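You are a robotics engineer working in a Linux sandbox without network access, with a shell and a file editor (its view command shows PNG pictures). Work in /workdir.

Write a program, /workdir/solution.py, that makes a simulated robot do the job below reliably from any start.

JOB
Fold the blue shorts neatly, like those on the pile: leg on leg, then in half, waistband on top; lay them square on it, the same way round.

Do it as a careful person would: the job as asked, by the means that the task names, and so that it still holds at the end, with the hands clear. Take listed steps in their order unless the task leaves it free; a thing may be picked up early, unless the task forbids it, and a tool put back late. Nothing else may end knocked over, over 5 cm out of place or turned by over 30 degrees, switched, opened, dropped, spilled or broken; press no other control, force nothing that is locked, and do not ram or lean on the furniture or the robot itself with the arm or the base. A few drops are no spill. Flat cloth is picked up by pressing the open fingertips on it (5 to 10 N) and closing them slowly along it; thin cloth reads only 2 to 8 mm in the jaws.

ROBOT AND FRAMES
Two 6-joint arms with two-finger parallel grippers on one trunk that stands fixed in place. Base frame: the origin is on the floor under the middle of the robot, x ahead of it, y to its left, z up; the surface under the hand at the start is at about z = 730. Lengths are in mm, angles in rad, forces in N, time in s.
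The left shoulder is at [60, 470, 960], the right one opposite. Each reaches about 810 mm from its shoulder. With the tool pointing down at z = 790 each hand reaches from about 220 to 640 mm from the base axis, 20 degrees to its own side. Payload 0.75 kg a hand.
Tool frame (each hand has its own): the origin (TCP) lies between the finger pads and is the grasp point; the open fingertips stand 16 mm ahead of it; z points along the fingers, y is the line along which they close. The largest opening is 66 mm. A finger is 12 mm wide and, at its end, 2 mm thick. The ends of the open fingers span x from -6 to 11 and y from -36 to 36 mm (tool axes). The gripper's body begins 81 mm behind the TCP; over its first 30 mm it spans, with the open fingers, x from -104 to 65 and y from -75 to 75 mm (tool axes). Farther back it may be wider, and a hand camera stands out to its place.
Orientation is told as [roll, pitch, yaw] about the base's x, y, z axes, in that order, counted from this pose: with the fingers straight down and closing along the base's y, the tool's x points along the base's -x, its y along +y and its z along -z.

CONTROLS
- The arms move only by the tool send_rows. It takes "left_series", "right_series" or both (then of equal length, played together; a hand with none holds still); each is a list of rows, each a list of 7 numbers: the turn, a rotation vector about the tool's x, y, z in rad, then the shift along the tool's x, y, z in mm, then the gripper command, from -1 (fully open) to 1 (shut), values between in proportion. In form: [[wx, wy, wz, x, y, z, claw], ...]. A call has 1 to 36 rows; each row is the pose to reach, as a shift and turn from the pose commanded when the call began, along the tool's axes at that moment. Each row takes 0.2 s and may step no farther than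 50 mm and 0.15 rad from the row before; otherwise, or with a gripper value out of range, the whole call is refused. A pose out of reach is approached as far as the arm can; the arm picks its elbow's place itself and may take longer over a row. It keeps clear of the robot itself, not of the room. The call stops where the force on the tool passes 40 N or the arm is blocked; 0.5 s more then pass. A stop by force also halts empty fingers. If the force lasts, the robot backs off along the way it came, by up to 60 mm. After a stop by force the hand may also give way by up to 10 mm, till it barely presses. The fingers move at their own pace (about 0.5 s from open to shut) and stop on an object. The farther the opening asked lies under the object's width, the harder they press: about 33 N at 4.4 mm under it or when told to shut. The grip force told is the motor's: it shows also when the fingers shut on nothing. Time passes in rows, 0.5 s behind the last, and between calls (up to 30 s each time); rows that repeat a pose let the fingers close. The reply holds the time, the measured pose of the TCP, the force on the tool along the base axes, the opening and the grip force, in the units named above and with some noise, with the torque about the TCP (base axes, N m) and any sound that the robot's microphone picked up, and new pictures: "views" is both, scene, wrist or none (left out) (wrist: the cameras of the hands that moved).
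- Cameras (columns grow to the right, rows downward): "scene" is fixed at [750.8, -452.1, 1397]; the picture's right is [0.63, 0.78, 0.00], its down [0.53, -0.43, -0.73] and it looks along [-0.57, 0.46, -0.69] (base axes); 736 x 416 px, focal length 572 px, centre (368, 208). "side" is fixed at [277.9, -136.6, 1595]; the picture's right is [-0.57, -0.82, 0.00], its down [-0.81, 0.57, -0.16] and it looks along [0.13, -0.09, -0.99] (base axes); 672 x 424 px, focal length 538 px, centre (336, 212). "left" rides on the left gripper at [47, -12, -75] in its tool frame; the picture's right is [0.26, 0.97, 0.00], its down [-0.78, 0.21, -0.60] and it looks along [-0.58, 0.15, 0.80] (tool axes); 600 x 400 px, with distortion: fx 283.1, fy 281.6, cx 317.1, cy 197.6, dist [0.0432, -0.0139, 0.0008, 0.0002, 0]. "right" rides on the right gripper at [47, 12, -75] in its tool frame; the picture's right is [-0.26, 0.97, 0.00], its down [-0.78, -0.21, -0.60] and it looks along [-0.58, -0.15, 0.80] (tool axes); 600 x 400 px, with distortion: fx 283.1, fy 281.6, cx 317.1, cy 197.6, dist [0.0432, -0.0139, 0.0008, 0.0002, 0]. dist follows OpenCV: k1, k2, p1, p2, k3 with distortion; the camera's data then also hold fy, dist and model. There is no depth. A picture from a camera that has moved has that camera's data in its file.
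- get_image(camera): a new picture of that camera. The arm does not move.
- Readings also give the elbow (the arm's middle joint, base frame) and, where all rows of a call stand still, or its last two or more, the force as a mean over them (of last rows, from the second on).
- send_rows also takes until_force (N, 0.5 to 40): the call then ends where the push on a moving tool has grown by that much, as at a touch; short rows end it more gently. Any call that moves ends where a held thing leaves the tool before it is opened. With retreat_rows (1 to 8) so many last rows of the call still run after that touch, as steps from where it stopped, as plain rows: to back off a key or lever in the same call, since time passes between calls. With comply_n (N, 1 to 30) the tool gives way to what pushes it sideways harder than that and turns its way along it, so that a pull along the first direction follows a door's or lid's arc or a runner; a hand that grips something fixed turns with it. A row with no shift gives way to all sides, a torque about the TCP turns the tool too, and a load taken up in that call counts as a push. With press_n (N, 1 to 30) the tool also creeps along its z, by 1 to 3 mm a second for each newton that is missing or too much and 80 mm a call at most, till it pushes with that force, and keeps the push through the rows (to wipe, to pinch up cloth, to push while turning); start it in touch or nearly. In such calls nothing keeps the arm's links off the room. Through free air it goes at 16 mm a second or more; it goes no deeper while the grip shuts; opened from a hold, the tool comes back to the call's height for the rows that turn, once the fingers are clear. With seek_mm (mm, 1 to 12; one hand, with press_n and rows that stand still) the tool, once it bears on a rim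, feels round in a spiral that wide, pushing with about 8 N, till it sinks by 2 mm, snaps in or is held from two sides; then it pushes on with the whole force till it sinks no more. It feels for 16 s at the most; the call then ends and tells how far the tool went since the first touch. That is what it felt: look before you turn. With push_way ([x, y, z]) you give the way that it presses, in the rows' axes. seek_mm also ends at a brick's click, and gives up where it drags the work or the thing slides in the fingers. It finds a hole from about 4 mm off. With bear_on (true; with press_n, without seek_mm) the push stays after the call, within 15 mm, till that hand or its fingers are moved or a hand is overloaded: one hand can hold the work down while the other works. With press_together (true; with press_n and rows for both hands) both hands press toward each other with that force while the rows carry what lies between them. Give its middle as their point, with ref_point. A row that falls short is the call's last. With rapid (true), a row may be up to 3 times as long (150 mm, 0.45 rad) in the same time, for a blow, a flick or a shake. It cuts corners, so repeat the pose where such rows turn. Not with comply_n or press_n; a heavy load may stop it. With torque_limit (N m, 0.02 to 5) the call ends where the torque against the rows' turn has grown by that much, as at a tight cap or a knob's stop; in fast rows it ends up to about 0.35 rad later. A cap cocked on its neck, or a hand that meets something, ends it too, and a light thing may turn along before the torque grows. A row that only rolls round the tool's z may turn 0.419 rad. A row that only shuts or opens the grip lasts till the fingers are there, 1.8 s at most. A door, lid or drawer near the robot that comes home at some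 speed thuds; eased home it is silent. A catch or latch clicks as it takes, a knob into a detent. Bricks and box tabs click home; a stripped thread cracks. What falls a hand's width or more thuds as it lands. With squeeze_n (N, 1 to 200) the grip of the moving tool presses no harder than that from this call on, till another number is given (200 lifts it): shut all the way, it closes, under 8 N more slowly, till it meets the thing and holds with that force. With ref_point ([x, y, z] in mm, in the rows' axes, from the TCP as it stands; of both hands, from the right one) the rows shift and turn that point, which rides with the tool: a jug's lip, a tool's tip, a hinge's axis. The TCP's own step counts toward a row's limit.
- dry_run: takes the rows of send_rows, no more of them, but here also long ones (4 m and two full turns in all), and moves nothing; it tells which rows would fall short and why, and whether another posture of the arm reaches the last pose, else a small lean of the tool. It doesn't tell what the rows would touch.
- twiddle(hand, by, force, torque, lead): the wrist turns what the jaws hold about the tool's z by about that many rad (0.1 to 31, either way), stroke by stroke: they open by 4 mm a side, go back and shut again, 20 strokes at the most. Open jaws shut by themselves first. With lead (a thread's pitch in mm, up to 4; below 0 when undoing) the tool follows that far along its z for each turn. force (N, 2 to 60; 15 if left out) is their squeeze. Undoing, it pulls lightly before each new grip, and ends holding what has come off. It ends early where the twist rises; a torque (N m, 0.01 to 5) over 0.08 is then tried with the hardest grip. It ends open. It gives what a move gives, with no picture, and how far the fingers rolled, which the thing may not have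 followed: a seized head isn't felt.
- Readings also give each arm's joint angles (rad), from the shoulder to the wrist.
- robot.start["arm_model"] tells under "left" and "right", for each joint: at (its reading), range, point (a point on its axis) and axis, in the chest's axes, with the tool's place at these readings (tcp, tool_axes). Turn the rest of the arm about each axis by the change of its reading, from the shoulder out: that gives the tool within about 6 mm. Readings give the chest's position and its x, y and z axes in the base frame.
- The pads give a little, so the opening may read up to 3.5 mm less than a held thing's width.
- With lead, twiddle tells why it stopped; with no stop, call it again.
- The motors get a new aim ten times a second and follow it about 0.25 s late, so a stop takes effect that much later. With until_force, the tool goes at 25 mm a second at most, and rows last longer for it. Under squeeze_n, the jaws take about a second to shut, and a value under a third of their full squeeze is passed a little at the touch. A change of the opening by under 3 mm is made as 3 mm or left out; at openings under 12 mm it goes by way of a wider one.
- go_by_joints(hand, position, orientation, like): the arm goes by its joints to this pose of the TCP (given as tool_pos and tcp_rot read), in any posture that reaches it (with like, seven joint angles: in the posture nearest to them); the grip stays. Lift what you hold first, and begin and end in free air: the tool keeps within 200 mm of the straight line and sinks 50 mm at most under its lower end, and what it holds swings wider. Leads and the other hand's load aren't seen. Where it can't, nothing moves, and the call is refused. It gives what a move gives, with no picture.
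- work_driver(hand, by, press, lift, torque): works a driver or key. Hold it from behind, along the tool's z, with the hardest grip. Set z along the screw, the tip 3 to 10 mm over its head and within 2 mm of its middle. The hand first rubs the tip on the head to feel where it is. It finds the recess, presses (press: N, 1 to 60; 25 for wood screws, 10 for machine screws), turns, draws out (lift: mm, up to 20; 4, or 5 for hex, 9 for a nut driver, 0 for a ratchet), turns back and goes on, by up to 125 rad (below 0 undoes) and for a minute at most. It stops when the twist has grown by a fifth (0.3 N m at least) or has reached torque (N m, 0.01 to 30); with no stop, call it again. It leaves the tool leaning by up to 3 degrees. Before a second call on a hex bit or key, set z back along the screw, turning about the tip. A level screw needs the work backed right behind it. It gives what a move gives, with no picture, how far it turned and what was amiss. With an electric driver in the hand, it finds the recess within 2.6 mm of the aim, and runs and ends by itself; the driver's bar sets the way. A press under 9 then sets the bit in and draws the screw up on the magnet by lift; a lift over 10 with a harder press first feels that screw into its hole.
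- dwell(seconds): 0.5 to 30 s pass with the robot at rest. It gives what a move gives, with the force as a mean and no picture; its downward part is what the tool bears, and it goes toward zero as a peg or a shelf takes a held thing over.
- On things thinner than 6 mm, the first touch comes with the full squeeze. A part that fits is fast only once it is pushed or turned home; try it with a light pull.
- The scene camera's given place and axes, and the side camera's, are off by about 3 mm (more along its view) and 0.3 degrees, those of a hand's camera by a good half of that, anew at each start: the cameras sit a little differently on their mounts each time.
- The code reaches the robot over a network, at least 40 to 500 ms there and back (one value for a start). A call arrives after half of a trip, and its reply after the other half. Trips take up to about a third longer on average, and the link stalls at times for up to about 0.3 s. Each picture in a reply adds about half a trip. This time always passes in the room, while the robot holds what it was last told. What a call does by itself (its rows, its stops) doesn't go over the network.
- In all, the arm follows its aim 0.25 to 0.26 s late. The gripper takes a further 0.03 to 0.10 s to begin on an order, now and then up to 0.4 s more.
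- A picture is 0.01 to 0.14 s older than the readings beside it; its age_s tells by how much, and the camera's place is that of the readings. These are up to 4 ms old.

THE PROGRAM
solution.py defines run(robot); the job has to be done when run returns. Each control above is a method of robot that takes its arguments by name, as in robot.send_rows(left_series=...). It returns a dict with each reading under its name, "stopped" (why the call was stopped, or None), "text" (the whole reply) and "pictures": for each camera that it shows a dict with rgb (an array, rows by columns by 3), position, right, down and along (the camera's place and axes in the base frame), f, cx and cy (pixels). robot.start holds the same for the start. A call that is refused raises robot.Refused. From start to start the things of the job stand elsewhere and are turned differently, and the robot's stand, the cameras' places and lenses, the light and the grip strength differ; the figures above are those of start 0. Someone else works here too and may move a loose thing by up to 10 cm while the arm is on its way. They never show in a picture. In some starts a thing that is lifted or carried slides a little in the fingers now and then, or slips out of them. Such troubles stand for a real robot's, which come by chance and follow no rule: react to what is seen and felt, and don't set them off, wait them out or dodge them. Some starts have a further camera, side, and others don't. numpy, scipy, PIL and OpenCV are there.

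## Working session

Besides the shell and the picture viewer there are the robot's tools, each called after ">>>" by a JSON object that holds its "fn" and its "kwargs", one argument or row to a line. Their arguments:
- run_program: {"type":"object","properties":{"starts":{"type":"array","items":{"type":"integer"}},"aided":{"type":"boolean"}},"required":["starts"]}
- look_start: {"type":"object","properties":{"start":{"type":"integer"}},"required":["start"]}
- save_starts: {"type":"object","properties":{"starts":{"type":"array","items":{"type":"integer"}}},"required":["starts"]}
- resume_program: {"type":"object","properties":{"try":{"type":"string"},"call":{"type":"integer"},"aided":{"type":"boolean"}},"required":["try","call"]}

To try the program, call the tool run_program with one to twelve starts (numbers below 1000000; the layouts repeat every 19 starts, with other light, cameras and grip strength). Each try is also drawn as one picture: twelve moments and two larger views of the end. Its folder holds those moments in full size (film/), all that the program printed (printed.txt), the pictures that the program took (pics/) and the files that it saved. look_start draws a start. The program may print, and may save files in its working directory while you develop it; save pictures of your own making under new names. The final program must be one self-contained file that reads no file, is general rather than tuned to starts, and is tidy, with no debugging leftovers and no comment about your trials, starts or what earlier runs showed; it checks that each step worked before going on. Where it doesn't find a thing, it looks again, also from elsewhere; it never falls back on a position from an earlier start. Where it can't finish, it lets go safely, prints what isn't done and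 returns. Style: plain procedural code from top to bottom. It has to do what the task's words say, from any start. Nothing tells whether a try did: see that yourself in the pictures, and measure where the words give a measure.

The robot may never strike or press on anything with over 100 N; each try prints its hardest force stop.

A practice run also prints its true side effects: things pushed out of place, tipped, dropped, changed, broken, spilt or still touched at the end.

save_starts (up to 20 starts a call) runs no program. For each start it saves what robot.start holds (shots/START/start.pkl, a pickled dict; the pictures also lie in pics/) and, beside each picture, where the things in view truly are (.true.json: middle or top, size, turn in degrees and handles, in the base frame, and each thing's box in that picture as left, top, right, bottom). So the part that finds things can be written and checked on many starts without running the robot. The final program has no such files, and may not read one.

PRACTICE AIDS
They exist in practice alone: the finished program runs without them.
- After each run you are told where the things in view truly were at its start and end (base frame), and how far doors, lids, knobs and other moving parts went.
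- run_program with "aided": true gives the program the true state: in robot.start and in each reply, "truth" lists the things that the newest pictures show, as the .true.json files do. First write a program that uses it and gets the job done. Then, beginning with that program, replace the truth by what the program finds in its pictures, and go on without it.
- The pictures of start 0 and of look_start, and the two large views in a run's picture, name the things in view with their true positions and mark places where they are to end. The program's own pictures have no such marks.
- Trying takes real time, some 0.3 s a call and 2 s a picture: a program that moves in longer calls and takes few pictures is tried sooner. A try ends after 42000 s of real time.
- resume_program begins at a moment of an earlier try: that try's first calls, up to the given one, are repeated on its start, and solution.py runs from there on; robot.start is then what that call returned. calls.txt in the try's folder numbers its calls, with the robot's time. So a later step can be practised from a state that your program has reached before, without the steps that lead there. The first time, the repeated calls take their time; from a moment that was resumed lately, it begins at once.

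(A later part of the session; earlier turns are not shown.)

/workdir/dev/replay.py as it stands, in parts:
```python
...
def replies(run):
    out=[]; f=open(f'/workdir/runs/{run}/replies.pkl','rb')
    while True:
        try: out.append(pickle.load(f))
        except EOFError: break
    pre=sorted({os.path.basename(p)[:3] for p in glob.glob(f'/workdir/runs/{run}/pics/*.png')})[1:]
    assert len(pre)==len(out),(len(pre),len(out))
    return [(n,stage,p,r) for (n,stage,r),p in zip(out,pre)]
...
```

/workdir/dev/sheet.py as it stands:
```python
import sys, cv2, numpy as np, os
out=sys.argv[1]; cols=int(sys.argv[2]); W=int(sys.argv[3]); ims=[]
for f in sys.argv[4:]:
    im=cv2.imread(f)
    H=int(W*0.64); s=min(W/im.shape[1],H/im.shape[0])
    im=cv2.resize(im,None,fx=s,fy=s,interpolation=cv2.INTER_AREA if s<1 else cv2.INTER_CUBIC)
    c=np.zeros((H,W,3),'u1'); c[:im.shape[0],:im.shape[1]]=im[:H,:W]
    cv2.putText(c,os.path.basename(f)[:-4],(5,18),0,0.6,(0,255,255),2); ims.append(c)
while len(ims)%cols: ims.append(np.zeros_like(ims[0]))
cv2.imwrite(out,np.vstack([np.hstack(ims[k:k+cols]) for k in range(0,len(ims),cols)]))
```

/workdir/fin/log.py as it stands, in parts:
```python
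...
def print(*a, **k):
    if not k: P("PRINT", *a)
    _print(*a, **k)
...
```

```bash
cd /workdir; for d in runs/02[5-9]_* runs/030_* runs/035_*; do echo "== $d"; sed -n '/KEEP fetched/,/KEEP held/p' $d/log.txt | grep -E "offset right|shut<|TIPS|touch<|PRINT|lift_fold_line<lay_on_pile t" | sed -E 's/real=[0-9]+//; s/\| l \[[^|]*w=([0-9.]+)[^|]*/L w=\1 /' | cut -c1-200; done 2>/dev/null | head -330
```

```text
== runs/025_start1
offset right [5.9 4.9]
[59] touch<pinch<lift_fold_line<lay t=119.1  L w=45.5 | r [472  32 740] d=[ 5  5 14] tilt=44 roll=5.6 Fz=6.0 w=45.0/0
[60] shut<pinch<lift_fold_line<lay_ t=121.2  L w=7.3 | r [476  49 741] d=[10  2 15] tilt=43 roll=5.9 Fz=11.0 w=7.5/30
[61] lift_fold_line<lay_on_pile t=123.5  L w=7.3 | r [472  46 839] d=[ -4  -3 -31] tilt=22 roll=16.7 Fz=-4.7 w=6.8/26
TIPS {'left': array([229.8, -52.1]), 'right': array([ 233.9, -242.2])} [7.3, 6.8]
== runs/025_start12
offset right [-2.2  4.3]
[91] touch<pinch<lift_fold_line<lay t=175.4  L w=46.0 | r [467  30 736] d=[6 6 9] tilt=40 roll=5.3 Fz=10.9 w=45.8/0
[92] shut<pinch<lift_fold_line<lay_ t=177.6  L w=5.5 | r [474  48 737] d=[12  3  9] tilt=40 roll=6.0 Fz=11.1 w=8.4/32
[93] lift_fold_line<lay_on_pile t=179.8  L w=4.8 | r [472  55 843] d=[ -2   6 -27] tilt=21 roll=16.0 Fz=-4.0 w=6.8/27
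TIPS {'left': array([228. , -57.9]), 'right': array([ 236.7, -240.7])} [4.8, 6.8]
== runs/025_start13
offset right [-1.  10.9]
[67] touch<pinch<lift_fold_line<lay t=132.8  L w=46.3 | r [471  31 737] d=[6 5 8] tilt=32 roll=5.3 Fz=8.6 w=45.1/0
[68] shut<pinch<lift_fold_line<lay_ t=134.3  L w=7.3 | r [477  49 737] d=[13  3  8] tilt=33 roll=6.0 Fz=10.8 w=9.2/33
[69] lift_fold_line<lay_on_pile t=136.4  L w=3.6 | r [478  53 848] d=[  1   4 -22] tilt=22 roll=15.9 Fz=-2.0 w=9.1/33
TIPS {'left': array([228.8, -37.9]), 'right': array([ 236.9, -235.2])} [3.6, 9.1]
== runs/025_start16
offset right [-9.4 13.1]
[68] touch<pinch<lift_fold_line<lay t=136.3  L w=46.2 | r [467  28 735] d=[4 4 5] tilt=30 roll=5.4 Fz=9.4 w=45.2/0
[69] shut<pinch<lift_fold_line<lay_ t=138.4  L w=8.2 | r [474  48 736] d=[11  2  5] tilt=30 roll=5.9 Fz=9.2 w=8.9/12
[70] lift_fold_line<lay_on_pile t=140.4  L w=7.6 | r [472  49 840] d=[ -2   2 -30] tilt=19 roll=14.7 Fz=-2.8 w=8.6/12
TIPS {'left': array([228.4, -46.1]), 'right': array([ 235.4, -232.7])} [7.6, 8.6]
== runs/025_start7
offset right [-2.8  1. ]
[66] touch<pinch<lift_fold_line<lay t=140.1  L w=44.9 | r [467  21 738] d=[5 6 8] tilt=33 roll=5.4 Fz=6.7 w=45.8/0
[67] shut<pinch<lift_fold_line<lay_ t=141.8  L w=8.7 | r [473  39 738] d=[12  4  9] tilt=34 roll=6.1 Fz=10.2 w=7.6/20
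[68] lift_fold_line<lay_on_pile t=143.9  L w=7.6 | r [472  39 837] d=[ -2   0 -33] tilt=19 roll=14.1 Fz=-4.7 w=6.2/15
TIPS {'left': array([229.4, -38.8]), 'right': array([ 236.3, -243.5])} [7.6, 6.2]
== runs/025_start9
offset right [-2.3 15.2]
[59] touch<pinch<lift_fold_line<lay t=118.1  L w=40.1 | r [463  29 736] d=[3 4 5] tilt=29 roll=5.9 Fz=9.8 w=40.3/1
[60] shut<pinch<lift_fold_line<lay_ t=119.5  L w=8.5 | r [470  44 737] d=[11  0  7] tilt=29 roll=6.2 Fz=10.4 w=7.8/5
[61] lift_fold_line<lay_on_pile t=121.5  L w=4.0 | r [470  44 845] d=[  0   0 -25] tilt=19 roll=13.8 Fz=-1.8 w=2.4/24
TIPS {'left': array([229. , -37.7]), 'right': array([ 234.4, -237.8])} [4.0, 2.4]
== runs/026_start0
offset right [-7.7  7.7]
[66] touch<pinch<lift_fold_line<lay t=157.5  L w=47.5 | r [462  32 734] d=[3 5 6] tilt=36 roll=5.1 Fz=9.6 w=46.1/0
[67] shut<pinch<lift_fold_line<lay_ t=159.3  L w=4.0 | r [470  50 735] d=[11  1  7] tilt=36 roll=5.4 Fz=10.6 w=7.6/20
[68] lift_fold_line<lay_on_pile t=161.1  L w=4.0 | r [471  40 755] d=[  1 -10 -30] tilt=18 roll=12.7 Fz=-3.9 w=6.5/17
[69] lift_fold_line<lay_on_pile t=163.0  L w=3.6 | r [474  42 838] d=[  3  -8 -32] tilt=20 roll=14.2 Fz=-3.8 w=6.5/17
TIPS {'left': array([230.7, -50. ]), 'right': array([ 241.6, -238.4])} [3.6, 6.5]
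== runs/026_start12
offset right [-6.2  4.7]
[64] touch<pinch<lift_fold_line<lay t=136.6  L w=45.2 | r [473  35 737] d=[ 5  8 12] tilt=47 roll=5.5 Fz=5.0 w=45.4/0
[65] shut<pinch<lift_fold_line<lay_ t=138.8  L w=3.6 | r [482  53 738] d=[13  5 12] tilt=47 roll=6.1 Fz=13.8 w=8.6/21
[66] lift_fold_line<lay_on_pile t=140.8  L w=3.6 | r [480  61 782] d=[-2  8 -3] tilt=23 roll=18.0 Fz=-0.9 w=8.4/20
[67] lift_fold_line<lay_on_pile t=142.5  L w=3.6 | r [477  59 842] d=[ -5   6 -28] tilt=23 roll=17.7 Fz=-4.1 w=8.4/21
TIPS {'left': array([228.6, -51.9]), 'right': array([ 243.4, -237.5])} [3.6, 8.4]
== runs/026_start2
offset right [-2.2 -1. ]
[64] touch<pinch<lift_fold_line<lay t=131.7  L w=45.2 | r [469  25 736] d=[3 2 6] tilt=34 roll=8.6 Fz=4.8 w=45.2/0
[65] touch<pinch<lift_fold_line<lay t=132.9  | r [470  26 736] d=[4 3 7] tilt=34 roll=8.8 Fz=7.4 w=45.6/0
[66] shut<pinch<lift_fold_line<lay_ t=134.4  L w=6.7 | r [476  44 735] d=[9 0 5] tilt=34 roll=9.1 Fz=8.8 w=6.4/20
[67] lift_fold_line<lay_on_pile t=136.1  L w=6.7 | r [469  41 765] d=[ -6  -4 -20] tilt=19 roll=14.4 Fz=-3.1 w=6.3/20
[68] lift_fold_line<lay_on_pile t=137.7  L w=6.7 | r [472  45 843] d=[ -4   1 -27] tilt=21 roll=15.8 Fz=-4.3 w=6.3/20
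TIPS {'left': array([231.2, -47. ]), 'right': array([ 239.6, -247.8])} [6.7, 6.3]
== runs/026_start5
offset right [2.1 7.6]
[64] touch<pinch<lift_fold_line<lay t=157.0  L w=46.5 | r [466  31 742] d=[ 3  4 15] tilt=39 roll=5.6 Fz=6.1 w=45.0/0
[65] shut<pinch<lift_fold_line<lay_ t=158.8  L w=8.5 | r [471  49 743] d=[ 8  1 15] tilt=39 roll=5.8 Fz=10.2 w=7.0/22
[66] lift_fold_line<lay_on_pile t=160.9  L w=7.0 | r [467  45 772] d=[ -3  -4 -13] tilt=19 roll=14.4 Fz=-1.5 w=6.8/21
[67] lift_fold_line<lay_on_pile t=162.8  L w=7.0 | r [465  43 843] d=[ -5  -6 -27] tilt=20 roll=15.2 Fz=-5.0 w=6.8/21
TIPS {'left': array([232.3, -49.2]), 'right': array([ 237.8, -239.2])} [7.0, 6.8]
== runs/026_start7
offset right [0.2 8.2]
[65] touch<pinch<lift_fold_line<lay t=143.7  L w=45.5 | r [470  29 738] d=[5 8 9] tilt=35 roll=5.7 Fz=4.9 w=44.9/0
[66] touch<pinch<lift_fold_line<lay t=145.0  | r [470  28 738] d=[5 7 9] tilt=35 roll=5.7 Fz=6.6 w=44.9/0
[67] shut<pinch<lift_fold_line<lay_ t=146.7  L w=8.7 | r [478  46 738] d=[13  4  9] tilt=35 roll=6.1 Fz=11.2 w=8.5/13
[68] lift_fold_line<lay_on_pile t=148.4  L w=8.5 | r [477  46 765] d=[ -1  -1 -20] tilt=20 roll=15.5 Fz=-2.3 w=8.3/12
[69] lift_fold_line<lay_on_pile t=150.2  L w=8.5 | r [477  45 838] d=[ -1  -1 -32] tilt=21 roll=16.3 Fz=-4.0 w=8.1/11
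TIPS {'left': array([232.9, -45.8]), 'right': array([ 243.5, -234.5])} [8.5, 8.1]
== runs/026_start9
offset right [-2.3 15.5]
[65] touch<pinch<lift_fold_line<lay t=131.6  L w=46.3 | r [473  36 738] d=[4 5 9] tilt=36 roll=5.5 Fz=6.7 w=44.4/0
[66] shut<pinch<lift_fold_line<lay_ t=133.2  L w=4.5 | r [479  55 738] d=[11  2 10] tilt=36 roll=6.0 Fz=10.9 w=9.8/24
[67] lift_fold_line<lay_on_pile t=134.8  L w=4.4 | r [477  54 766] d=[ -2  -1 -19] tilt=21 roll=14.7 Fz=-2.3 w=8.9/21
[68] lift_fold_line<lay_on_pile t=136.4  L w=4.4 | r [479  56 847] d=[  0   1 -23] tilt=22 roll=16.1 Fz=-3.8 w=8.9/21
TIPS {'left': array([230.1, -42.3]), 'right': array([ 240.7, -230.2])} [4.4, 8.9]
== runs/027_start10
offset right [-6.7 15.7]
[63] touch<pinch<lift_fold_line<lay t=134.8  L w=46.1 | r [475  31 735] d=[4 4 6] tilt=35 roll=5.6 Fz=7.1 w=45.4/0
[64] shut<pinch<lift_fold_line<lay_ t=136.4  L w=8.6 | r [482  51 735] d=[12  3  7] tilt=35 roll=6.1 Fz=11.2 w=7.7/17
[65] lift_fold_line<lay_on_pile t=138.0  L w=7.7 | r [479  51 761] d=[ -3   0 -24] tilt=21 roll=16.4 Fz=-3.3 w=6.7/14
[66] lift_fold_line<lay_on_pile t=139.6  L w=7.7 | r [480  54 842] d=[ -2   4 -28] tilt=23 roll=17.5 Fz=-4.5 w=6.7/14
TIPS {'left': array([227.7, -41.3]), 'right': array([ 242.1, -228.4])} [7.7, 6.7]
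== runs/027_start11
offset right [ 4.2 11.6]
[62] touch<pinch<lift_fold_line<lay t=135.6  L w=45.2 | r [467  34 739] d=[ 4  7 12] tilt=38 roll=5.5 Fz=4.5 w=45.5/0
[63] touch<pinch<lift_fold_line<lay t=136.8  | r [467  35 739] d=[ 4  7 11] tilt=38 roll=5.7 Fz=11.6 w=46.6/1
[64] shut<pinch<lift_fold_line<lay_ t=138.5  L w=8.6 | r [475  52 740] d=[12  4 12] tilt=38 roll=6.4 Fz=11.5 w=8.6/31
[65] lift_fold_line<lay_on_pile t=140.9  L w=4.3 | r [476  49 766] d=[  1  -3 -19] tilt=21 roll=15.8 Fz=-2.5 w=7.4/26
[66] lift_fold_line<lay_on_pile t=142.6  L w=4.0 | r [478  50 839] d=[  3  -2 -31] tilt=22 roll=16.8 Fz=-3.7 w=7.4/27
TIPS {'left': array([226.3, -41.3]), 'right': array([ 241.8, -231.6])} [4.0, 7.4]
== runs/027_start17
offset right [-5.3 10.5]
[64] touch<pinch<lift_fold_line<lay t=162.5  L w=45.2 | r [470  31 737] d=[ 4  4 10] tilt=39 roll=5.4 Fz=5.6 w=44.8/0
[65] shut<pinch<lift_fold_line<lay_ t=164.4  L w=8.0 | r [475  50 738] d=[ 9  2 10] tilt=39 roll=5.9 Fz=10.1 w=8.7/28
[66] lift_fold_line<lay_on_pile t=166.6  L w=4.6 | r [472  48 768] d=[ -3  -2 -17] tilt=20 roll=15.1 Fz=-2.3 w=8.7/28
[67] lift_fold_line<lay_on_pile t=168.6  L w=4.6 | r [473  49 844] d=[ -3  -1 -26] tilt=21 roll=16.2 Fz=-3.3 w=8.7/28
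TIPS {'left': array([230.9, -40.1]), 'right': array([ 239.4, -234.5])} [4.6, 8.7]
== runs/027_start18
offset right [-6.2  3.3]
[63] touch<pinch<lift_fold_line<lay t=169.0  L w=45.2 | r [474  31 737] d=[ 4  5 11] tilt=47 roll=5.2 Fz=5.1 w=44.2/0
[64] shut<pinch<lift_fold_line<lay_ t=171.0  L w=6.6 | r [480  50 737] d=[11  3 12] tilt=47 roll=5.7 Fz=12.2 w=7.3/20
[65] lift_fold_line<lay_on_pile t=173.4  L w=6.3 | r [478  51 773] d=[ -2   1 -12] tilt=23 roll=17.1 Fz=-2.3 w=6.9/20
[66] lift_fold_line<lay_on_pile t=175.4  L w=5.9 | r [478  51 843] d=[ -2   2 -27] tilt=23 roll=17.6 Fz=-4.5 w=6.9/20
TIPS {'left': array([227.9, -53.9]), 'right': array([ 240.9, -241. ])} [5.9, 6.9]
== runs/027_start2
offset right [-5.4 -0.2]
[65] touch<pinch<lift_fold_line<lay t=134.1  L w=45.2 | r [468  28 736] d=[2 5 7] tilt=33 roll=9.2 Fz=5.6 w=44.9/0
[66] shut<pinch<lift_fold_line<lay_ t=135.7  L w=8.3 | r [476  46 736] d=[10  2  7] tilt=34 roll=9.6 Fz=10.7 w=3.1/33
[67] lift_fold_line<lay_on_pile t=137.3  L w=3.6 | r [470  45 766] d=[ -5  -1 -19] tilt=20 roll=15.3 Fz=-2.4 w=2.9/33
[68] lift_fold_line<lay_on_pile t=138.3  L w=3.6 | r [476  51 751] d=[0 5 9] tilt=24 roll=18.2 Fz=2.5 w=2.9/33
offset right [-1.3  8.1]
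[75] touch<pinch<lift_fold_line<lay t=150.9  L w=54.3 | r [481  48 739] d=[ 4  6 13] tilt=46 roll=9.8 Fz=4.3 w=54.0/0
[76] touch<pinch<lift_fold_line<lay t=152.1  | r [481  49 739] d=[ 5  7 13] tilt=46 roll=9.9 Fz=12.3 w=55.2/1
[77] shut<pinch<lift_fold_line<lay_ t=154.1  L w=7.1 | r [485  67 737] d=[10  0 11] tilt=45 roll=10.0 Fz=10.0 w=6.7/22
[78] lift_fold_line<lay_on_pile t=155.9  L w=6.9 | r [479  64 765] d=[ -6  -2 -20] tilt=26 roll=20.2 Fz=-4.0 w=6.6/21
[79] lift_fold_line<lay_on_pile t=157.5  L w=6.9 | r [480  68 844] d=[ -5   2 -26] tilt=28 roll=21.0 Fz=-4.7 w=6.4/22
TIPS {'left': array([230.9, -56.4]), 'right': array([ 239.6, -232.6])} [6.9, 6.4]
== runs/027_start5
offset right [ 2.5 13.9]
[63] touch<pinch<lift_fold_line<lay t=154.9  L w=46.5 | r [471  38 742] d=[ 4  5 15] tilt=40 roll=5.5 Fz=5.9 w=45.8/0
[64] shut<pinch<lift_fold_line<lay_ t=157.3  L w=8.0 | r [475  56 743] d=[ 9  2 16] tilt=40 roll=6.1 Fz=10.5 w=8.0/20
[65] lift_fold_line<lay_on_pile t=159.4  L w=8.0 | r [470  53 763] d=[ -6  -3 -22] tilt=22 roll=16.2 Fz=-3.6 w=7.8/20
[66] lift_fold_line<lay_on_pile t=161.3  L w=8.0 | r [471  54 840] d=[ -5  -1 -30] tilt=23 roll=17.0 Fz=-2.8 w=7.8/20
TIPS {'left': array([230.1, -46.9]), 'right': array([ 239.7, -231.5])} [8.0, 7.8]
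== runs/028_start10
== runs/029_start10
== runs/030_start193
offset right [-7.   3.7]
[65] touch<pinch<lift_fold_line<lay t=136.7  L w=45.1 | r [476  31 736] d=[ 3  8 10] tilt=43 roll=5.2 Fz=7.4 w=44.6/0
[66] shut<pinch<lift_fold_line<lay_ t=138.3  L w=8.5 | r [484  48 737] d=[11  4 11] tilt=43 roll=5.8 Fz=11.6 w=8.5/16
[67] lift_fold_line<lay_on_pile t=140.2  L w=8.3 | r [481  54 779] d=[-3  6 -6] tilt=23 roll=16.9 Fz=-0.1 w=8.2/14
[68] lift_fold_line<lay_on_pile t=141.8  L w=8.3 | r [478  51 838] d=[ -5   3 -32] tilt=23 roll=16.9 Fz=-4.0 w=8.2/14
TIPS {'left': array([230.4, -53.2]), 'right': array([ 241.8, -239.5])} [8.3, 8.2]
== runs/030_start194
offset right [-3.   8.2]
[64] touch<pinch<lift_fold_line<lay t=129.4  L w=46.5 | r [469  37 740] d=[ 4  5 14] tilt=46 roll=5.3 Fz=7.1 w=45.8/0
[65] shut<pinch<lift_fold_line<lay_ t=131.0  L w=5.7 | r [474  54 740] d=[ 9  1 15] tilt=46 roll=5.7 Fz=12.1 w=8.7/31
[66] lift_fold_line<lay_on_pile t=133.0  L w=4.4 | r [472  48 773] d=[ -2  -6 -12] tilt=20 roll=15.0 Fz=-2.1 w=8.6/30
[67] lift_fold_line<lay_on_pile t=134.6  L w=4.4 | r [471  46 838] d=[ -3  -7 -32] tilt=20 roll=15.1 Fz=-4.9 w=8.6/30
TIPS {'left': array([232.1, -45.8]), 'right': array([ 239.5, -237.6])} [4.4, 8.6]
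== runs/030_start196
offset right [-4.2 12.2]
[66] touch<pinch<lift_fold_line<lay t=144.1  L w=46.0 | r [469  32 738] d=[4 6 9] tilt=35 roll=5.3 Fz=7.4 w=44.8/0
[67] shut<pinch<lift_fold_line<lay_ t=145.7  L w=7.6 | r [476  50 738] d=[11  4  9] tilt=35 roll=6.2 Fz=10.8 w=6.8/28
[68] lift_fold_line<lay_on_pile t=147.4  L w=4.7 | r [473  46 757] d=[ -3  -3 -28] tilt=20 roll=15.2 Fz=-3.6 w=6.6/27
[69] lift_fold_line<lay_on_pile t=149.1  L w=4.7 | r [476  49 840] d=[ -1   0 -30] tilt=22 roll=16.6 Fz=-5.4 w=6.6/27
TIPS {'left': array([229.9, -40.3]), 'right': array([ 241.3, -231.3])} [4.7, 6.6]
== runs/030_start198
offset right [-4.6 11. ]
[64] touch<pinch<lift_fold_line<lay t=161.5  L w=46.0 | r [469  32 736] d=[5 5 7] tilt=34 roll=5.5 Fz=8.5 w=44.8/1
[65] shut<pinch<lift_fold_line<lay_ t=163.4  L w=8.7 | r [475  50 737] d=[12  3  8] tilt=34 roll=6.1 Fz=9.6 w=6.8/21
[66] lift_fold_line<lay_on_pile t=165.4  L w=8.7 | r [475  49 764] d=[ -1  -1 -21] tilt=20 roll=15.0 Fz=-2.6 w=6.8/20
[67] lift_fold_line<lay_on_pile t=167.4  L w=8.7 | r [477  51 847] d=[  2   1 -23] tilt=22 roll=16.5 Fz=-1.4 w=6.8/21
TIPS {'left': array([226. , -41.4]), 'right': array([ 242.2, -233.7])} [8.7, 6.8]
== runs/030_start204
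offset right [-2.  10.2]
[65] touch<pinch<lift_fold_line<lay t=153.4  L w=48.0 | r [465  28 737] d=[3 3 7] tilt=31 roll=5.4 Fz=6.4 w=44.9/0
[66] shut<pinch<lift_fold_line<lay_ t=155.4  L w=8.6 | r [471  45 738] d=[10  0  8] tilt=31 roll=5.6 Fz=9.7 w=3.5/10
[67] lift_fold_line<lay_on_pile t=157.8  L w=5.1 | r [468  42 766] d=[ -2  -4 -19] tilt=17 roll=12.6 Fz=-2.9 w=2.7/7
[68] lift_fold_line<lay_on_pile t=159.1  L w=5.1 | r [474  47 751] d=[3 2 9] tilt=21 roll=15.5 Fz=1.9 w=2.7/8
offset right [-2.1 -1. ]
[75] touch<pinch<lift_fold_line<lay t=173.1  L w=54.2 | r [475  30 739] d=[ 3  6 14] tilt=47 roll=4.4 Fz=4.5 w=53.4/0
[76] touch<pinch<lift_fold_line<lay t=174.5  | r [475  31 739] d=[ 3  6 14] tilt=47 roll=4.7 Fz=13.8 w=54.2/2
[77] shut<pinch<lift_fold_line<lay_ t=177.0  L w=6.2 | r [482  53 740] d=[12  5 15] tilt=47 roll=5.5 Fz=12.6 w=7.0/16
[78] lift_fold_line<lay_on_pile t=179.2  L w=4.3 | r [483  60 790] d=[1 6 5] tilt=23 roll=16.5 Fz=-0.2 w=7.0/15
[79] lift_fold_line<lay_on_pile t=181.0  L w=4.3 | r [481  55 842] d=[ -2   2 -28] tilt=22 roll=16.2 Fz=-3.6 w=7.0/15
TIPS {'left': array([230.3, -58.1]), 'right': array([ 242.2, -237.5])} [4.3, 7.0]
== runs/030_start205
offset right [-4.7  2.8]
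[64] touch<pinch<lift_fold_line<lay t=134.1  L w=45.0 | r [474  29 736] d=[ 4  5 10] tilt=44 roll=5.2 Fz=6.9 w=44.8/0
[65] shut<pinch<lift_fold_line<lay_ t=136.2  L w=3.8 | r [479  46 736] d=[ 9  2 10] tilt=44 roll=5.7 Fz=11.9 w=6.5/19
[66] lift_fold_line<lay_on_pile t=138.0  L w=3.8 | r [474  48 785] d=[-5  3  0] tilt=19 roll=14.7 Fz=0.4 w=6.5/18
[67] lift_fold_line<lay_on_pile t=139.6  L w=3.8 | r [471  46 839] d=[ -8   0 -31] tilt=19 roll=14.7 Fz=-5.1 w=6.5/18
TIPS {'left': array([231.7, -48.8]), 'right': array([ 239.3, -242.9])} [3.8, 6.5]
== runs/035_start190
offset right [-5.2  8.6]
[70] touch<pinch<lift_fold_line<lay t=164.0  L w=46.2 | r [469  32 736] d=[4 5 9] tilt=41 roll=5.1 Fz=6.0 w=44.8/0
[71] shut<pinch<lift_fold_line<lay_ t=165.8  L w=8.7 | r [478  49 738] d=[13  1 11] tilt=42 roll=5.9 Fz=11.6 w=3.9/10
[72] lift_fold_line<lay_on_pile t=167.8  L w=8.4 | r [480  39 762] d=[  2 -10 -23] tilt=20 roll=13.9 Fz=-2.2 w=3.6/9
[73] lift_fold_line<lay_on_pile t=169.0  L w=8.4 | r [486  46 747] d=[ 8 -3  5] tilt=24 roll=16.9 Fz=2.6 w=3.6/9
offset right [11.7 10.9]
[81] touch<pinch<lift_fold_line<lay t=184.6  L w=53.8 | r [471  43 737] d=[3 5 8] tilt=35 roll=8.9 Fz=6.6 w=52.9/0
[82] shut<pinch<lift_fold_line<lay_ t=186.7  L w=10.4 | r [477  63 736] d=[9 1 7] tilt=35 roll=9.6 Fz=8.6 w=6.7/15
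[83] lift_fold_line<lay_on_pile t=188.6  L w=7.6 | r [473  54 757] d=[ -4  -9 -28] tilt=22 roll=16.5 Fz=-3.4 w=4.2/30
[84] lift_fold_line<lay_on_pile t=189.9  L w=7.6 | r [478  61 740] d=[ 1 -2 -2] tilt=27 roll=20.0 Fz=4.3 w=4.2/30
offset right [34.7 19.8]
[91] touch<pinch<lift_fold_line<lay t=204.2  L w=59.9 | r [469  61 740] d=[ 3  4 15] tilt=49 roll=9.4 Fz=3.6 w=59.9/0
[92] touch<pinch<lift_fold_line<lay t=206.7  | r [470  62 740] d=[ 3  4 15] tilt=48 roll=9.8 Fz=10.8 w=59.4/0
[93] shut<pinch<lift_fold_line<lay_ t=208.7  L w=8.7 | r [473  77 738] d=[ 7 -6 13] tilt=48 roll=9.9 Fz=9.1 w=6.7/20
PRINT A pinch was cut short: a move ended early (out of reach)
PRINT The shorts don't lie neatly folded on the pile: a move ended early (row 1 steps farther than a row can; nothing moved)
PRINT The hands couldn't be taken aside: a move ended early (row 1 steps farther than a row can; nothing moved)
== runs/035_start191
offset right [1.1 5.8]
[62] touch<pinch<lift_fold_line<lay t=131.7  L w=46.3 | r [479  32 739] d=[ 3  6 14] tilt=48 roll=5.3 Fz=4.7 w=45.4/0
[63] touch<pinch<lift_fold_line<lay t=132.9  | r [479  32 739] d=[ 3  6 14] tilt=47 roll=5.5 Fz=12.3 w=46.0/0
[64] shut<pinch<lift_fold_line<lay_ t=134.6  L w=9.0 | r [485  50 740] d=[10  2 15] tilt=48 roll=6.0 Fz=13.1 w=8.3/20
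[65] lift_fold_line<lay_on_pile t=136.6  L w=8.0 | r [481  49 774] d=[ -4   0 -11] tilt=23 roll=17.2 Fz=-2.1 w=8.2/20
[66] lift_fold_line<lay_on_pile t=138.2  L w=6.7 | r [480  47 838] d=[ -5  -2 -32] tilt=24 roll=17.7 Fz=-4.0 w=8.2/20
TIPS {'left': array([231.9, -46. ]), 'right': array([ 241.6, -239.4])} [6.7, 8.2]
== runs/035_start192
offset right [-5.3  3.8]
[65] touch<pinch<lift_fold_line<lay t=174.4  L w=44.9 | r [471  33 737] d=[ 3  6 12] tilt=47 roll=5.5 Fz=4.3 w=44.9/0
[66] touch<pinch<lift_fold_line<lay t=176.1  | r [471  33 738] d=[ 4  6 12] tilt=47 roll=5.8 Fz=12.0 w=45.9/0
[67] shut<pinch<lift_fold_line<lay_ t=178.6  L w=6.8 | r [476  50 738] d=[ 8  2 12] tilt=47 roll=6.1 Fz=11.9 w=8.5/20
[68] lift_fold_line<lay_on_pile t=181.0  L w=4.8 | r [470  52 781] d=[-5  2 -4] tilt=22 roll=17.0 Fz=-0.8 w=7.8/19
[69] lift_fold_line<lay_on_pile t=183.1  L w=4.8 | r [468  51 844] d=[ -8   1 -26] tilt=22 roll=17.3 Fz=-3.6 w=7.8/18
TIPS {'left': array([233.5, -51.1]), 'right': array([ 239.6, -241.7])} [4.8, 7.8]
== runs/035_start195
offset right [ 7.7 12. ]
[62] touch<pinch<lift_fold_line<lay t=154.9  L w=46.0 | r [472  38 739] d=[ 4  5 13] tilt=44 roll=5.4 Fz=6.0 w=44.2/0
[63] shut<pinch<lift_fold_line<lay_ t=156.9  L w=8.0 | r [479  55 740] d=[11  2 14] tilt=44 roll=6.0 Fz=10.9 w=8.6/19
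[64] lift_fold_line<lay_on_pile t=159.0  L w=6.4 | r [478  52 764] d=[ -1  -3 -21] tilt=23 roll=16.6 Fz=-3.4 w=7.6/15
[65] lift_fold_line<lay_on_pile t=160.9  L w=6.2 | r [478  53 841] d=[ -1  -2 -29] tilt=24 roll=17.2 Fz=-4.7 w=7.6/15
TIPS {'left': array([234.9, -45.8]), 'right': array([ 242.6, -233.8])} [6.2, 7.6]
== runs/035_start197
offset right [4.5 3. ]
[66] touch<pinch<lift_fold_line<lay t=159.7  L w=44.8 | r [470  27 739] d=[ 3  7 13] tilt=46 roll=5.4 Fz=4.9 w=44.6/0
[67] touch<pinch<lift_fold_line<lay t=161.2  | r [470  27 739] d=[ 4  7 13] tilt=45 roll=5.8 Fz=12.6 w=45.1/0
[68] shut<pinch<lift_fold_line<lay_ t=163.1  L w=7.0 | r [477  45 739] d=[10  4 14] tilt=46 roll=6.2 Fz=12.6 w=7.3/14
[69] lift_fold_line<lay_on_pile t=165.4  L w=6.5 | r [478  45 785] d=[1 0 0] tilt=21 roll=16.1 Fz=0.0 w=7.0/13
[70] lift_fold_line<lay_on_pile t=167.3  L w=6.5 | r [475  42 838] d=[ -2  -2 -32] tilt=21 roll=16.0 Fz=-5.3 w=7.0/13
TIPS {'left': array([233. , -45.4]), 'right': array([ 241.4, -240.4])} [6.5, 7.0]
== runs/035_start199
offset right [-0.7 18. ]
[63] touch<pinch<lift_fold_line<lay t=136.2  L w=46.0 | r [476  39 737] d=[4 6 8] tilt=36 roll=5.6 Fz=8.6 w=44.8/0
[64] shut<pinch<lift_fold_line<lay_ t=137.9  L w=8.8 | r [484  56 738] d=[13  3 10] tilt=37 roll=6.2 Fz=10.2 w=4.2/33
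[65] lift_fold_line<lay_on_pile t=139.6  L w=7.5 | r [487  54 762] d=[  3  -2 -23] tilt=22 roll=15.5 Fz=-4.0 w=3.9/34
[66] lift_fold_line<lay_on_pile t=140.6  L w=7.5 | r [489  55 737] d=[ 6 -1 -5] tilt=26 roll=18.6 Fz=1.3 w=3.9/33
offset right [ 8.2 13.8]
[73] touch<pinch<lift_fold_line<lay t=152.8  L w=54.8 | r [488  43 739] d=[ 4  4 11] tilt=39 roll=8.6 Fz=8.5 w=53.4/0
[74] shut<pinch<lift_fold_line<lay_ t=154.8  L w=6.2 | r [492  64 739] d=[11  2 11] tilt=39 roll=9.2 Fz=8.7 w=6.9/16
[75] lift_fold_line<lay_on_pile t=156.4  L w=4.4 | r [493  60 763] d=[  1  -5 -22] tilt=26 roll=17.8 Fz=-3.7 w=6.7/15
[76] lift_fold_line<lay_on_pile t=158.1  L w=4.4 | r [495  64 847] d=[  3  -1 -23] tilt=27 roll=18.8 Fz=-4.8 w=6.7/15
TIPS {'left': array([235.9, -51.9]), 'right': array([ 241.5, -226.7])} [4.4, 6.7]
== runs/035_start200
offset right [-9.3 10.4]
[65] touch<pinch<lift_fold_line<lay t=130.5  L w=45.7 | r [478  34 736] d=[ 5  5 10] tilt=44 roll=5.3 Fz=7.6 w=44.5/0
[66] shut<pinch<lift_fold_line<lay_ t=132.6  L w=8.7 | r [484  54 737] d=[12  4 11] tilt=44 roll=6.2 Fz=11.6 w=7.0/26
[67] lift_fold_line<lay_on_pile t=134.4  L w=8.3 | r [483  60 780] d=[-1  6 -5] tilt=24 roll=17.8 Fz=-0.1 w=6.6/26
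[68] lift_fold_line<lay_on_pile t=135.9  L w=8.2 | r [481  60 847] d=[ -3   6 -23] tilt=24 roll=17.9 Fz=-2.1 w=6.6/26
TIPS {'left': array([233.6, -45.6]), 'right': array([ 242.9, -233. ])} [8.2, 6.6]
== runs/035_start201
offset right [-1.5  5. ]
[64] touch<pinch<lift_fold_line<lay t=154.4  L w=45.1 | r [475  32 740] d=[ 4  5 13] tilt=43 roll=5.3 Fz=6.5 w=44.4/0
[65] shut<pinch<lift_fold_line<lay_ t=156.4  L w=6.3 | r [481  50 741] d=[11  3 15] tilt=43 roll=6.1 Fz=11.9 w=6.3/22
[66] lift_fold_line<lay_on_pile t=158.5  L w=5.2 | r [480  46 770] d=[ -1  -4 -15] tilt=22 roll=15.4 Fz=-1.2 w=6.3/21
[67] lift_fold_line<lay_on_pile t=160.3  L w=5.2 | r [480  44 836] d=[ -1  -6 -34] tilt=22 roll=15.6 Fz=-4.7 w=6.3/21
TIPS {'left': array([232. , -50.2]), 'right': array([ 242.3, -239.9])} [5.2, 6.3]
== runs/035_start202
offset right [-4.4  8.4]
[65] touch<pinch<lift_fold_line<lay t=140.4  L w=46.2 | r [468  32 737] d=[3 7 8] tilt=35 roll=5.3 Fz=7.8 w=45.9/0
[66] shut<pinch<lift_fold_line<lay_ t=142.2  L w=8.1 | r [473  50 737] d=[9 4 9] tilt=35 roll=5.9 Fz=10.4 w=8.4/23
[67] lift_fold_line<lay_on_pile t=143.8  L w=8.1 | r [470  53 769] d=[ -3   3 -16] tilt=20 roll=15.5 Fz=-3.0 w=8.1/22
[68] lift_fold_line<lay_on_pile t=145.5  L w=7.8 | r [469  55 843] d=[ -4   4 -27] tilt=21 roll=16.3 Fz=-4.8 w=8.1/21
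TIPS {'left': array([233.8, -47.2]), 'right': array([ 240.3, -234.8])} [7.8, 8.1]
== runs/035_start203
offset right [-7.8  5.2]
[64] touch<pinch<lift_fold_line<lay t=133.3  L w=46.2 | r [475  16 734] d=[6 4 3] tilt=29 roll=5.7 Fz=8.3 w=45.0/0
[65] shut<pinch<lift_fold_line<lay_ t=134.9  L w=3.5 | r [485  36 734] d=[16  2  4] tilt=30 roll=6.3 Fz=9.7 w=4.2/33
[66] lift_fold_line<lay_on_pile t=136.6  L w=3.5 | r [488  38 770] d=[  3   2 -15] tilt=19 roll=13.5 Fz=-2.1 w=4.0/33
[67] lift_fold_line<lay_on_pile t=137.6  L w=3.5 | r [494  41 751] d=[10  5  9] tilt=22 roll=16.0 Fz=1.6 w=4.0/33
offset right [11.4 15.2]
[75] touch<pinch<lift_fold_line<lay t=150.8  L w=53.5 | r [479  31 734] d=[4 6 5] tilt=33 roll=5.0 Fz=7.8 w=53.2/0
[76] shut<pinch<lift_fold_line<lay_ t=152.7  L w=3.5 | r [486  52 735] d=[13  3  5] tilt=33 roll=5.8 Fz=11.8 w=7.8/19
PRINT A pinch was cut short: a move ended early (out of reach)
offset right [20.3 -8.8]
[85] touch<pinch<lift_fold_line<lay t=168.2  L w=60.0 | r [494  17 737] d=[ 3  6 12] tilt=50 roll=3.9 Fz=5.4 w=58.5/0
[86] shut<pinch<lift_fold_line<lay_ t=170.0  L w=7.2 | r [496  40 737] d=[ 7  3 13] tilt=49 roll=4.9 Fz=14.2 w=4.5/33
[87] lift_fold_line<lay_on_pile t=172.0  L w=6.8 | r [495  52 791] d=[-1 11  6] tilt=23 roll=15.5 Fz=0.5 w=4.0/33
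[88] lift_fold_line<lay_on_pile t=173.0  L w=6.8 | r [498  50 758] d=[ 2 10 16] tilt=26 roll=17.2 Fz=0.8 w=4.0/33
PRINT The shorts don't lie neatly folded on the pile: the halved shorts couldn't be lifted
== runs/035_start206
offset right None
PRINT A pinch was cut short: the edge to be pinched isn't under the right hand
offset right [-0.4 -3.1]
[71] touch<pinch<lift_fold_line<lay t=149.5  L w=54.0 | r [473  19 736] d=[4 3 9] tilt=41 roll=4.4 Fz=5.5 w=53.0/0
[72] shut<pinch<lift_fold_line<lay_ t=151.4  L w=6.7 | r [478  40 737] d=[10  1 10] tilt=41 roll=5.2 Fz=12.4 w=8.9/25
[73] lift_fold_line<lay_on_pile t=153.2  L w=4.8 | r [476  45 790] d=[-2  4  5] tilt=18 roll=13.2 Fz=0.9 w=8.6/25
[74] lift_fold_line<lay_on_pile t=154.9  L w=4.8 | r [473  43 845] d=[ -5   2 -25] tilt=17 roll=12.8 Fz=-4.4 w=8.6/25
TIPS {'left': array([232.6, -53.4]), 'right': array([ 240.8, -243.1])} [4.8, 8.6]
== runs/035_start207
offset right [-6.9  3.7]
[64] touch<pinch<lift_fold_line<lay t=141.8  L w=46.4 | r [479  37 737] d=[5 7 8] tilt=36 roll=9.6 Fz=6.6 w=45.4/0
[65] shut<pinch<lift_fold_line<lay_ t=143.6  L w=4.5 | r [485  57 736] d=[12  6  7] tilt=36 roll=9.8 Fz=9.4 w=9.3/32
[66] lift_fold_line<lay_on_pile t=145.3  L w=4.2 | r [489  61 780] d=[ 4  5 -5] tilt=24 roll=17.9 Fz=-0.3 w=9.0/30
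[67] lift_fold_line<lay_on_pile t=147.1  L w=4.2 | r [489  62 840] d=[  3   5 -30] tilt=24 roll=17.9 Fz=-5.4 w=9.0/31
TIPS {'left': array([235.6, -55.2]), 'right': array([ 243.2, -237.9])} [4.2, 9.0]
```

```bash
cd /workdir; cat dev/replay.py; cat > dev/t_pinch.py <<'EOF'
import sys,re,glob,os
sys.path.insert(0,'/workdir/dev'); import replay as R
out=[]
for run in sys.argv[1:]:
    c=[(n,p) for n,stage,p,x in R.replies(run) if stage=='fetched' and 'right' in x['pictures']]
    print(run,c)
EOF
python dev/t_pinch.py 025_start9 027_start2 030_start204 035_start190 035_start199 035_start203 035_start206 035_start202 035_start191
```

```text
# offline replay of the pictures of a run
import pickle, glob, os, sys, importlib.util, numpy as np, cv2
np.set_printoptions(suppress=True,precision=1,linewidth=200)
def module(path='/workdir/solution.py'):
    sp=importlib.util.spec_from_file_location('s',path); S=importlib.util.module_from_spec(sp); sp.loader.exec_module(S); S.P=lambda *a:None; return S
def replies(run):
    out=[]; f=open(f'/workdir/runs/{run}/replies.pkl','rb')
    while True:
        try: out.append(pickle.load(f))
        except EOFError: break
    pre=sorted({os.path.basename(p)[:3] for p in glob.glob(f'/workdir/runs/{run}/pics/*.png')})[1:]
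    assert len(pre)==len(out),(len(pre),len(out))
    return [(n,stage,p,r) for (n,stage,r),p in zip(out,pre)]
def views(S,run,items):
    out=[]
    for n,stage,p,r in items:
        for c in r['pictures']:
            r['pictures'][c]['rgb']=cv2.imread(f'/workdir/runs/{run}/pics/{p}_{c}.png')[...,::-1].copy(); out.append(S.make_view(c,r))
    return out
def load(S,run,name):
    st,k,n,t,r=pickle.load(open(f'/workdir/runs/{run}/{name}.pkl','rb')); S.state.update(st); S.state['reply']=r; return k
def truth(r):
    t=[t for t in r.get('truth') or [] if t['name']=='blue shorts']
    return np.array(t[0]['own_corners']) if t else None
025_start9 [(57, '070'), (61, '075')]
027_start2 [(62, '076'), (70, '086'), (73, '089'), (79, '096')]
030_start204 [(63, '081'), (70, '089'), (73, '093'), (79, '100')]
035_start190 [(68, '087'), (75, '095'), (78, '099'), (86, '108'), (89, '112'), (95, '121'), (104, '131'), (111, '139')]
035_start199 [(60, '074'), (68, '084'), (71, '087'), (76, '093')]
035_start203 [(61, '075'), (69, '085'), (72, '088'), (78, '095'), (81, '098'), (90, '109'), (95, '114'), (102, '122'), (109, '130')]
035_start206 [(62, '077'), (64, '079'), (67, '083'), (74, '091')]
035_start202 [(62, '079'), (68, '086')]
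035_start191 [(60, '072'), (66, '079')]
```

View /workdir/runs/035_start206/film.png

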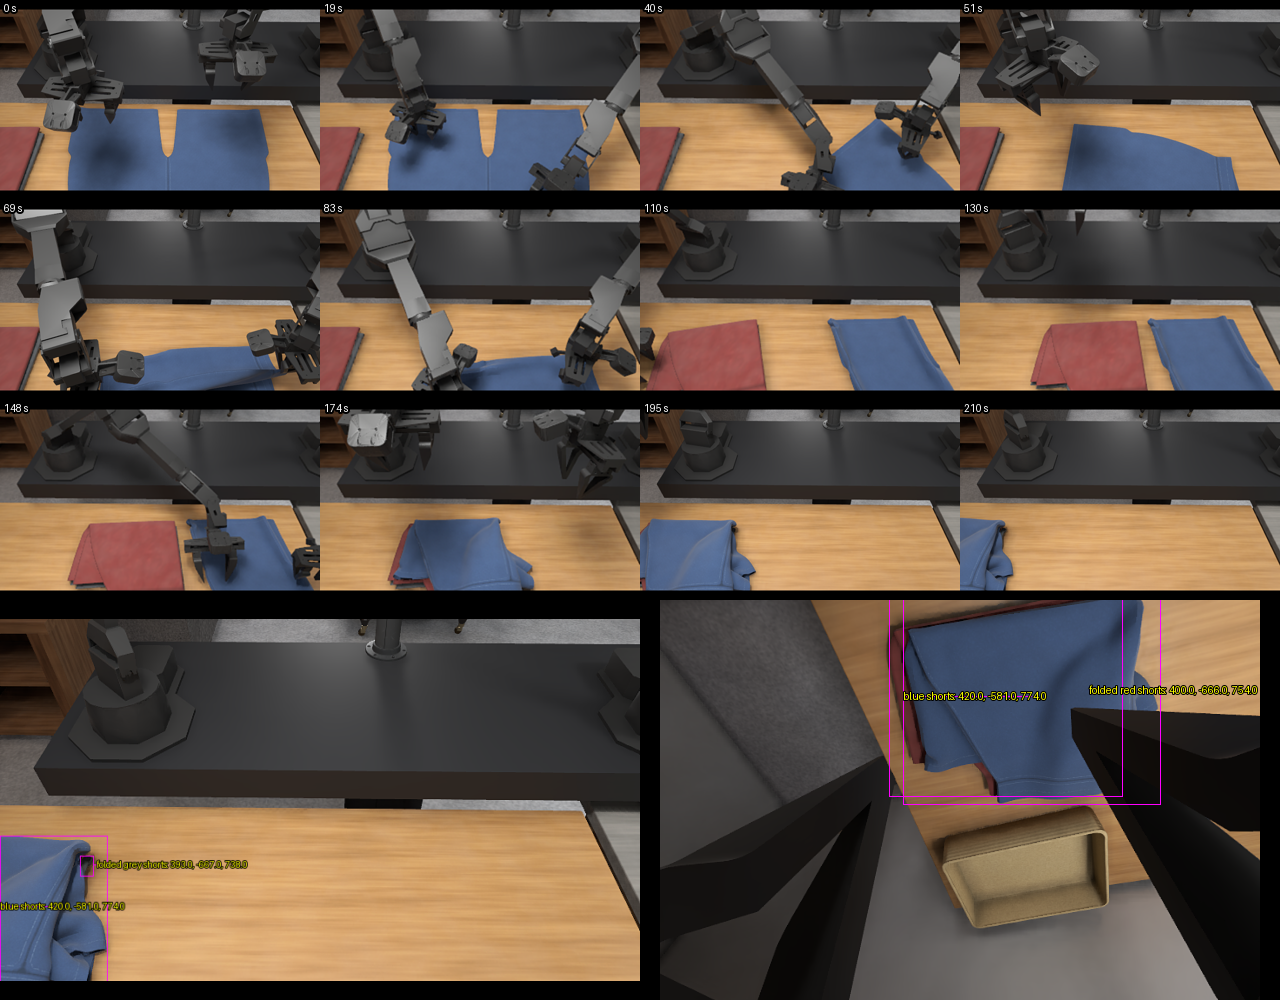

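```bash
cd /workdir; python dev/sheet.py pics/s.png 3 600 runs/025_start9/pics/070_right.png runs/027_start2/pics/076_right.png runs/030_start204/pics/081_right.png runs/035_start190/pics/087_right.png runs/035_start199/pics/074_right.png runs/035_start203/pics/075_right.png runs/035_start206/pics/077_right.png runs/035_start206/pics/083_right.png runs/035_start202/pics/079_right.png runs/035_start191/pics/072_right.png runs/035_start206/pics/091_right.png runs/035_start202/pics/086_right.png
```

```text
(no output)
```

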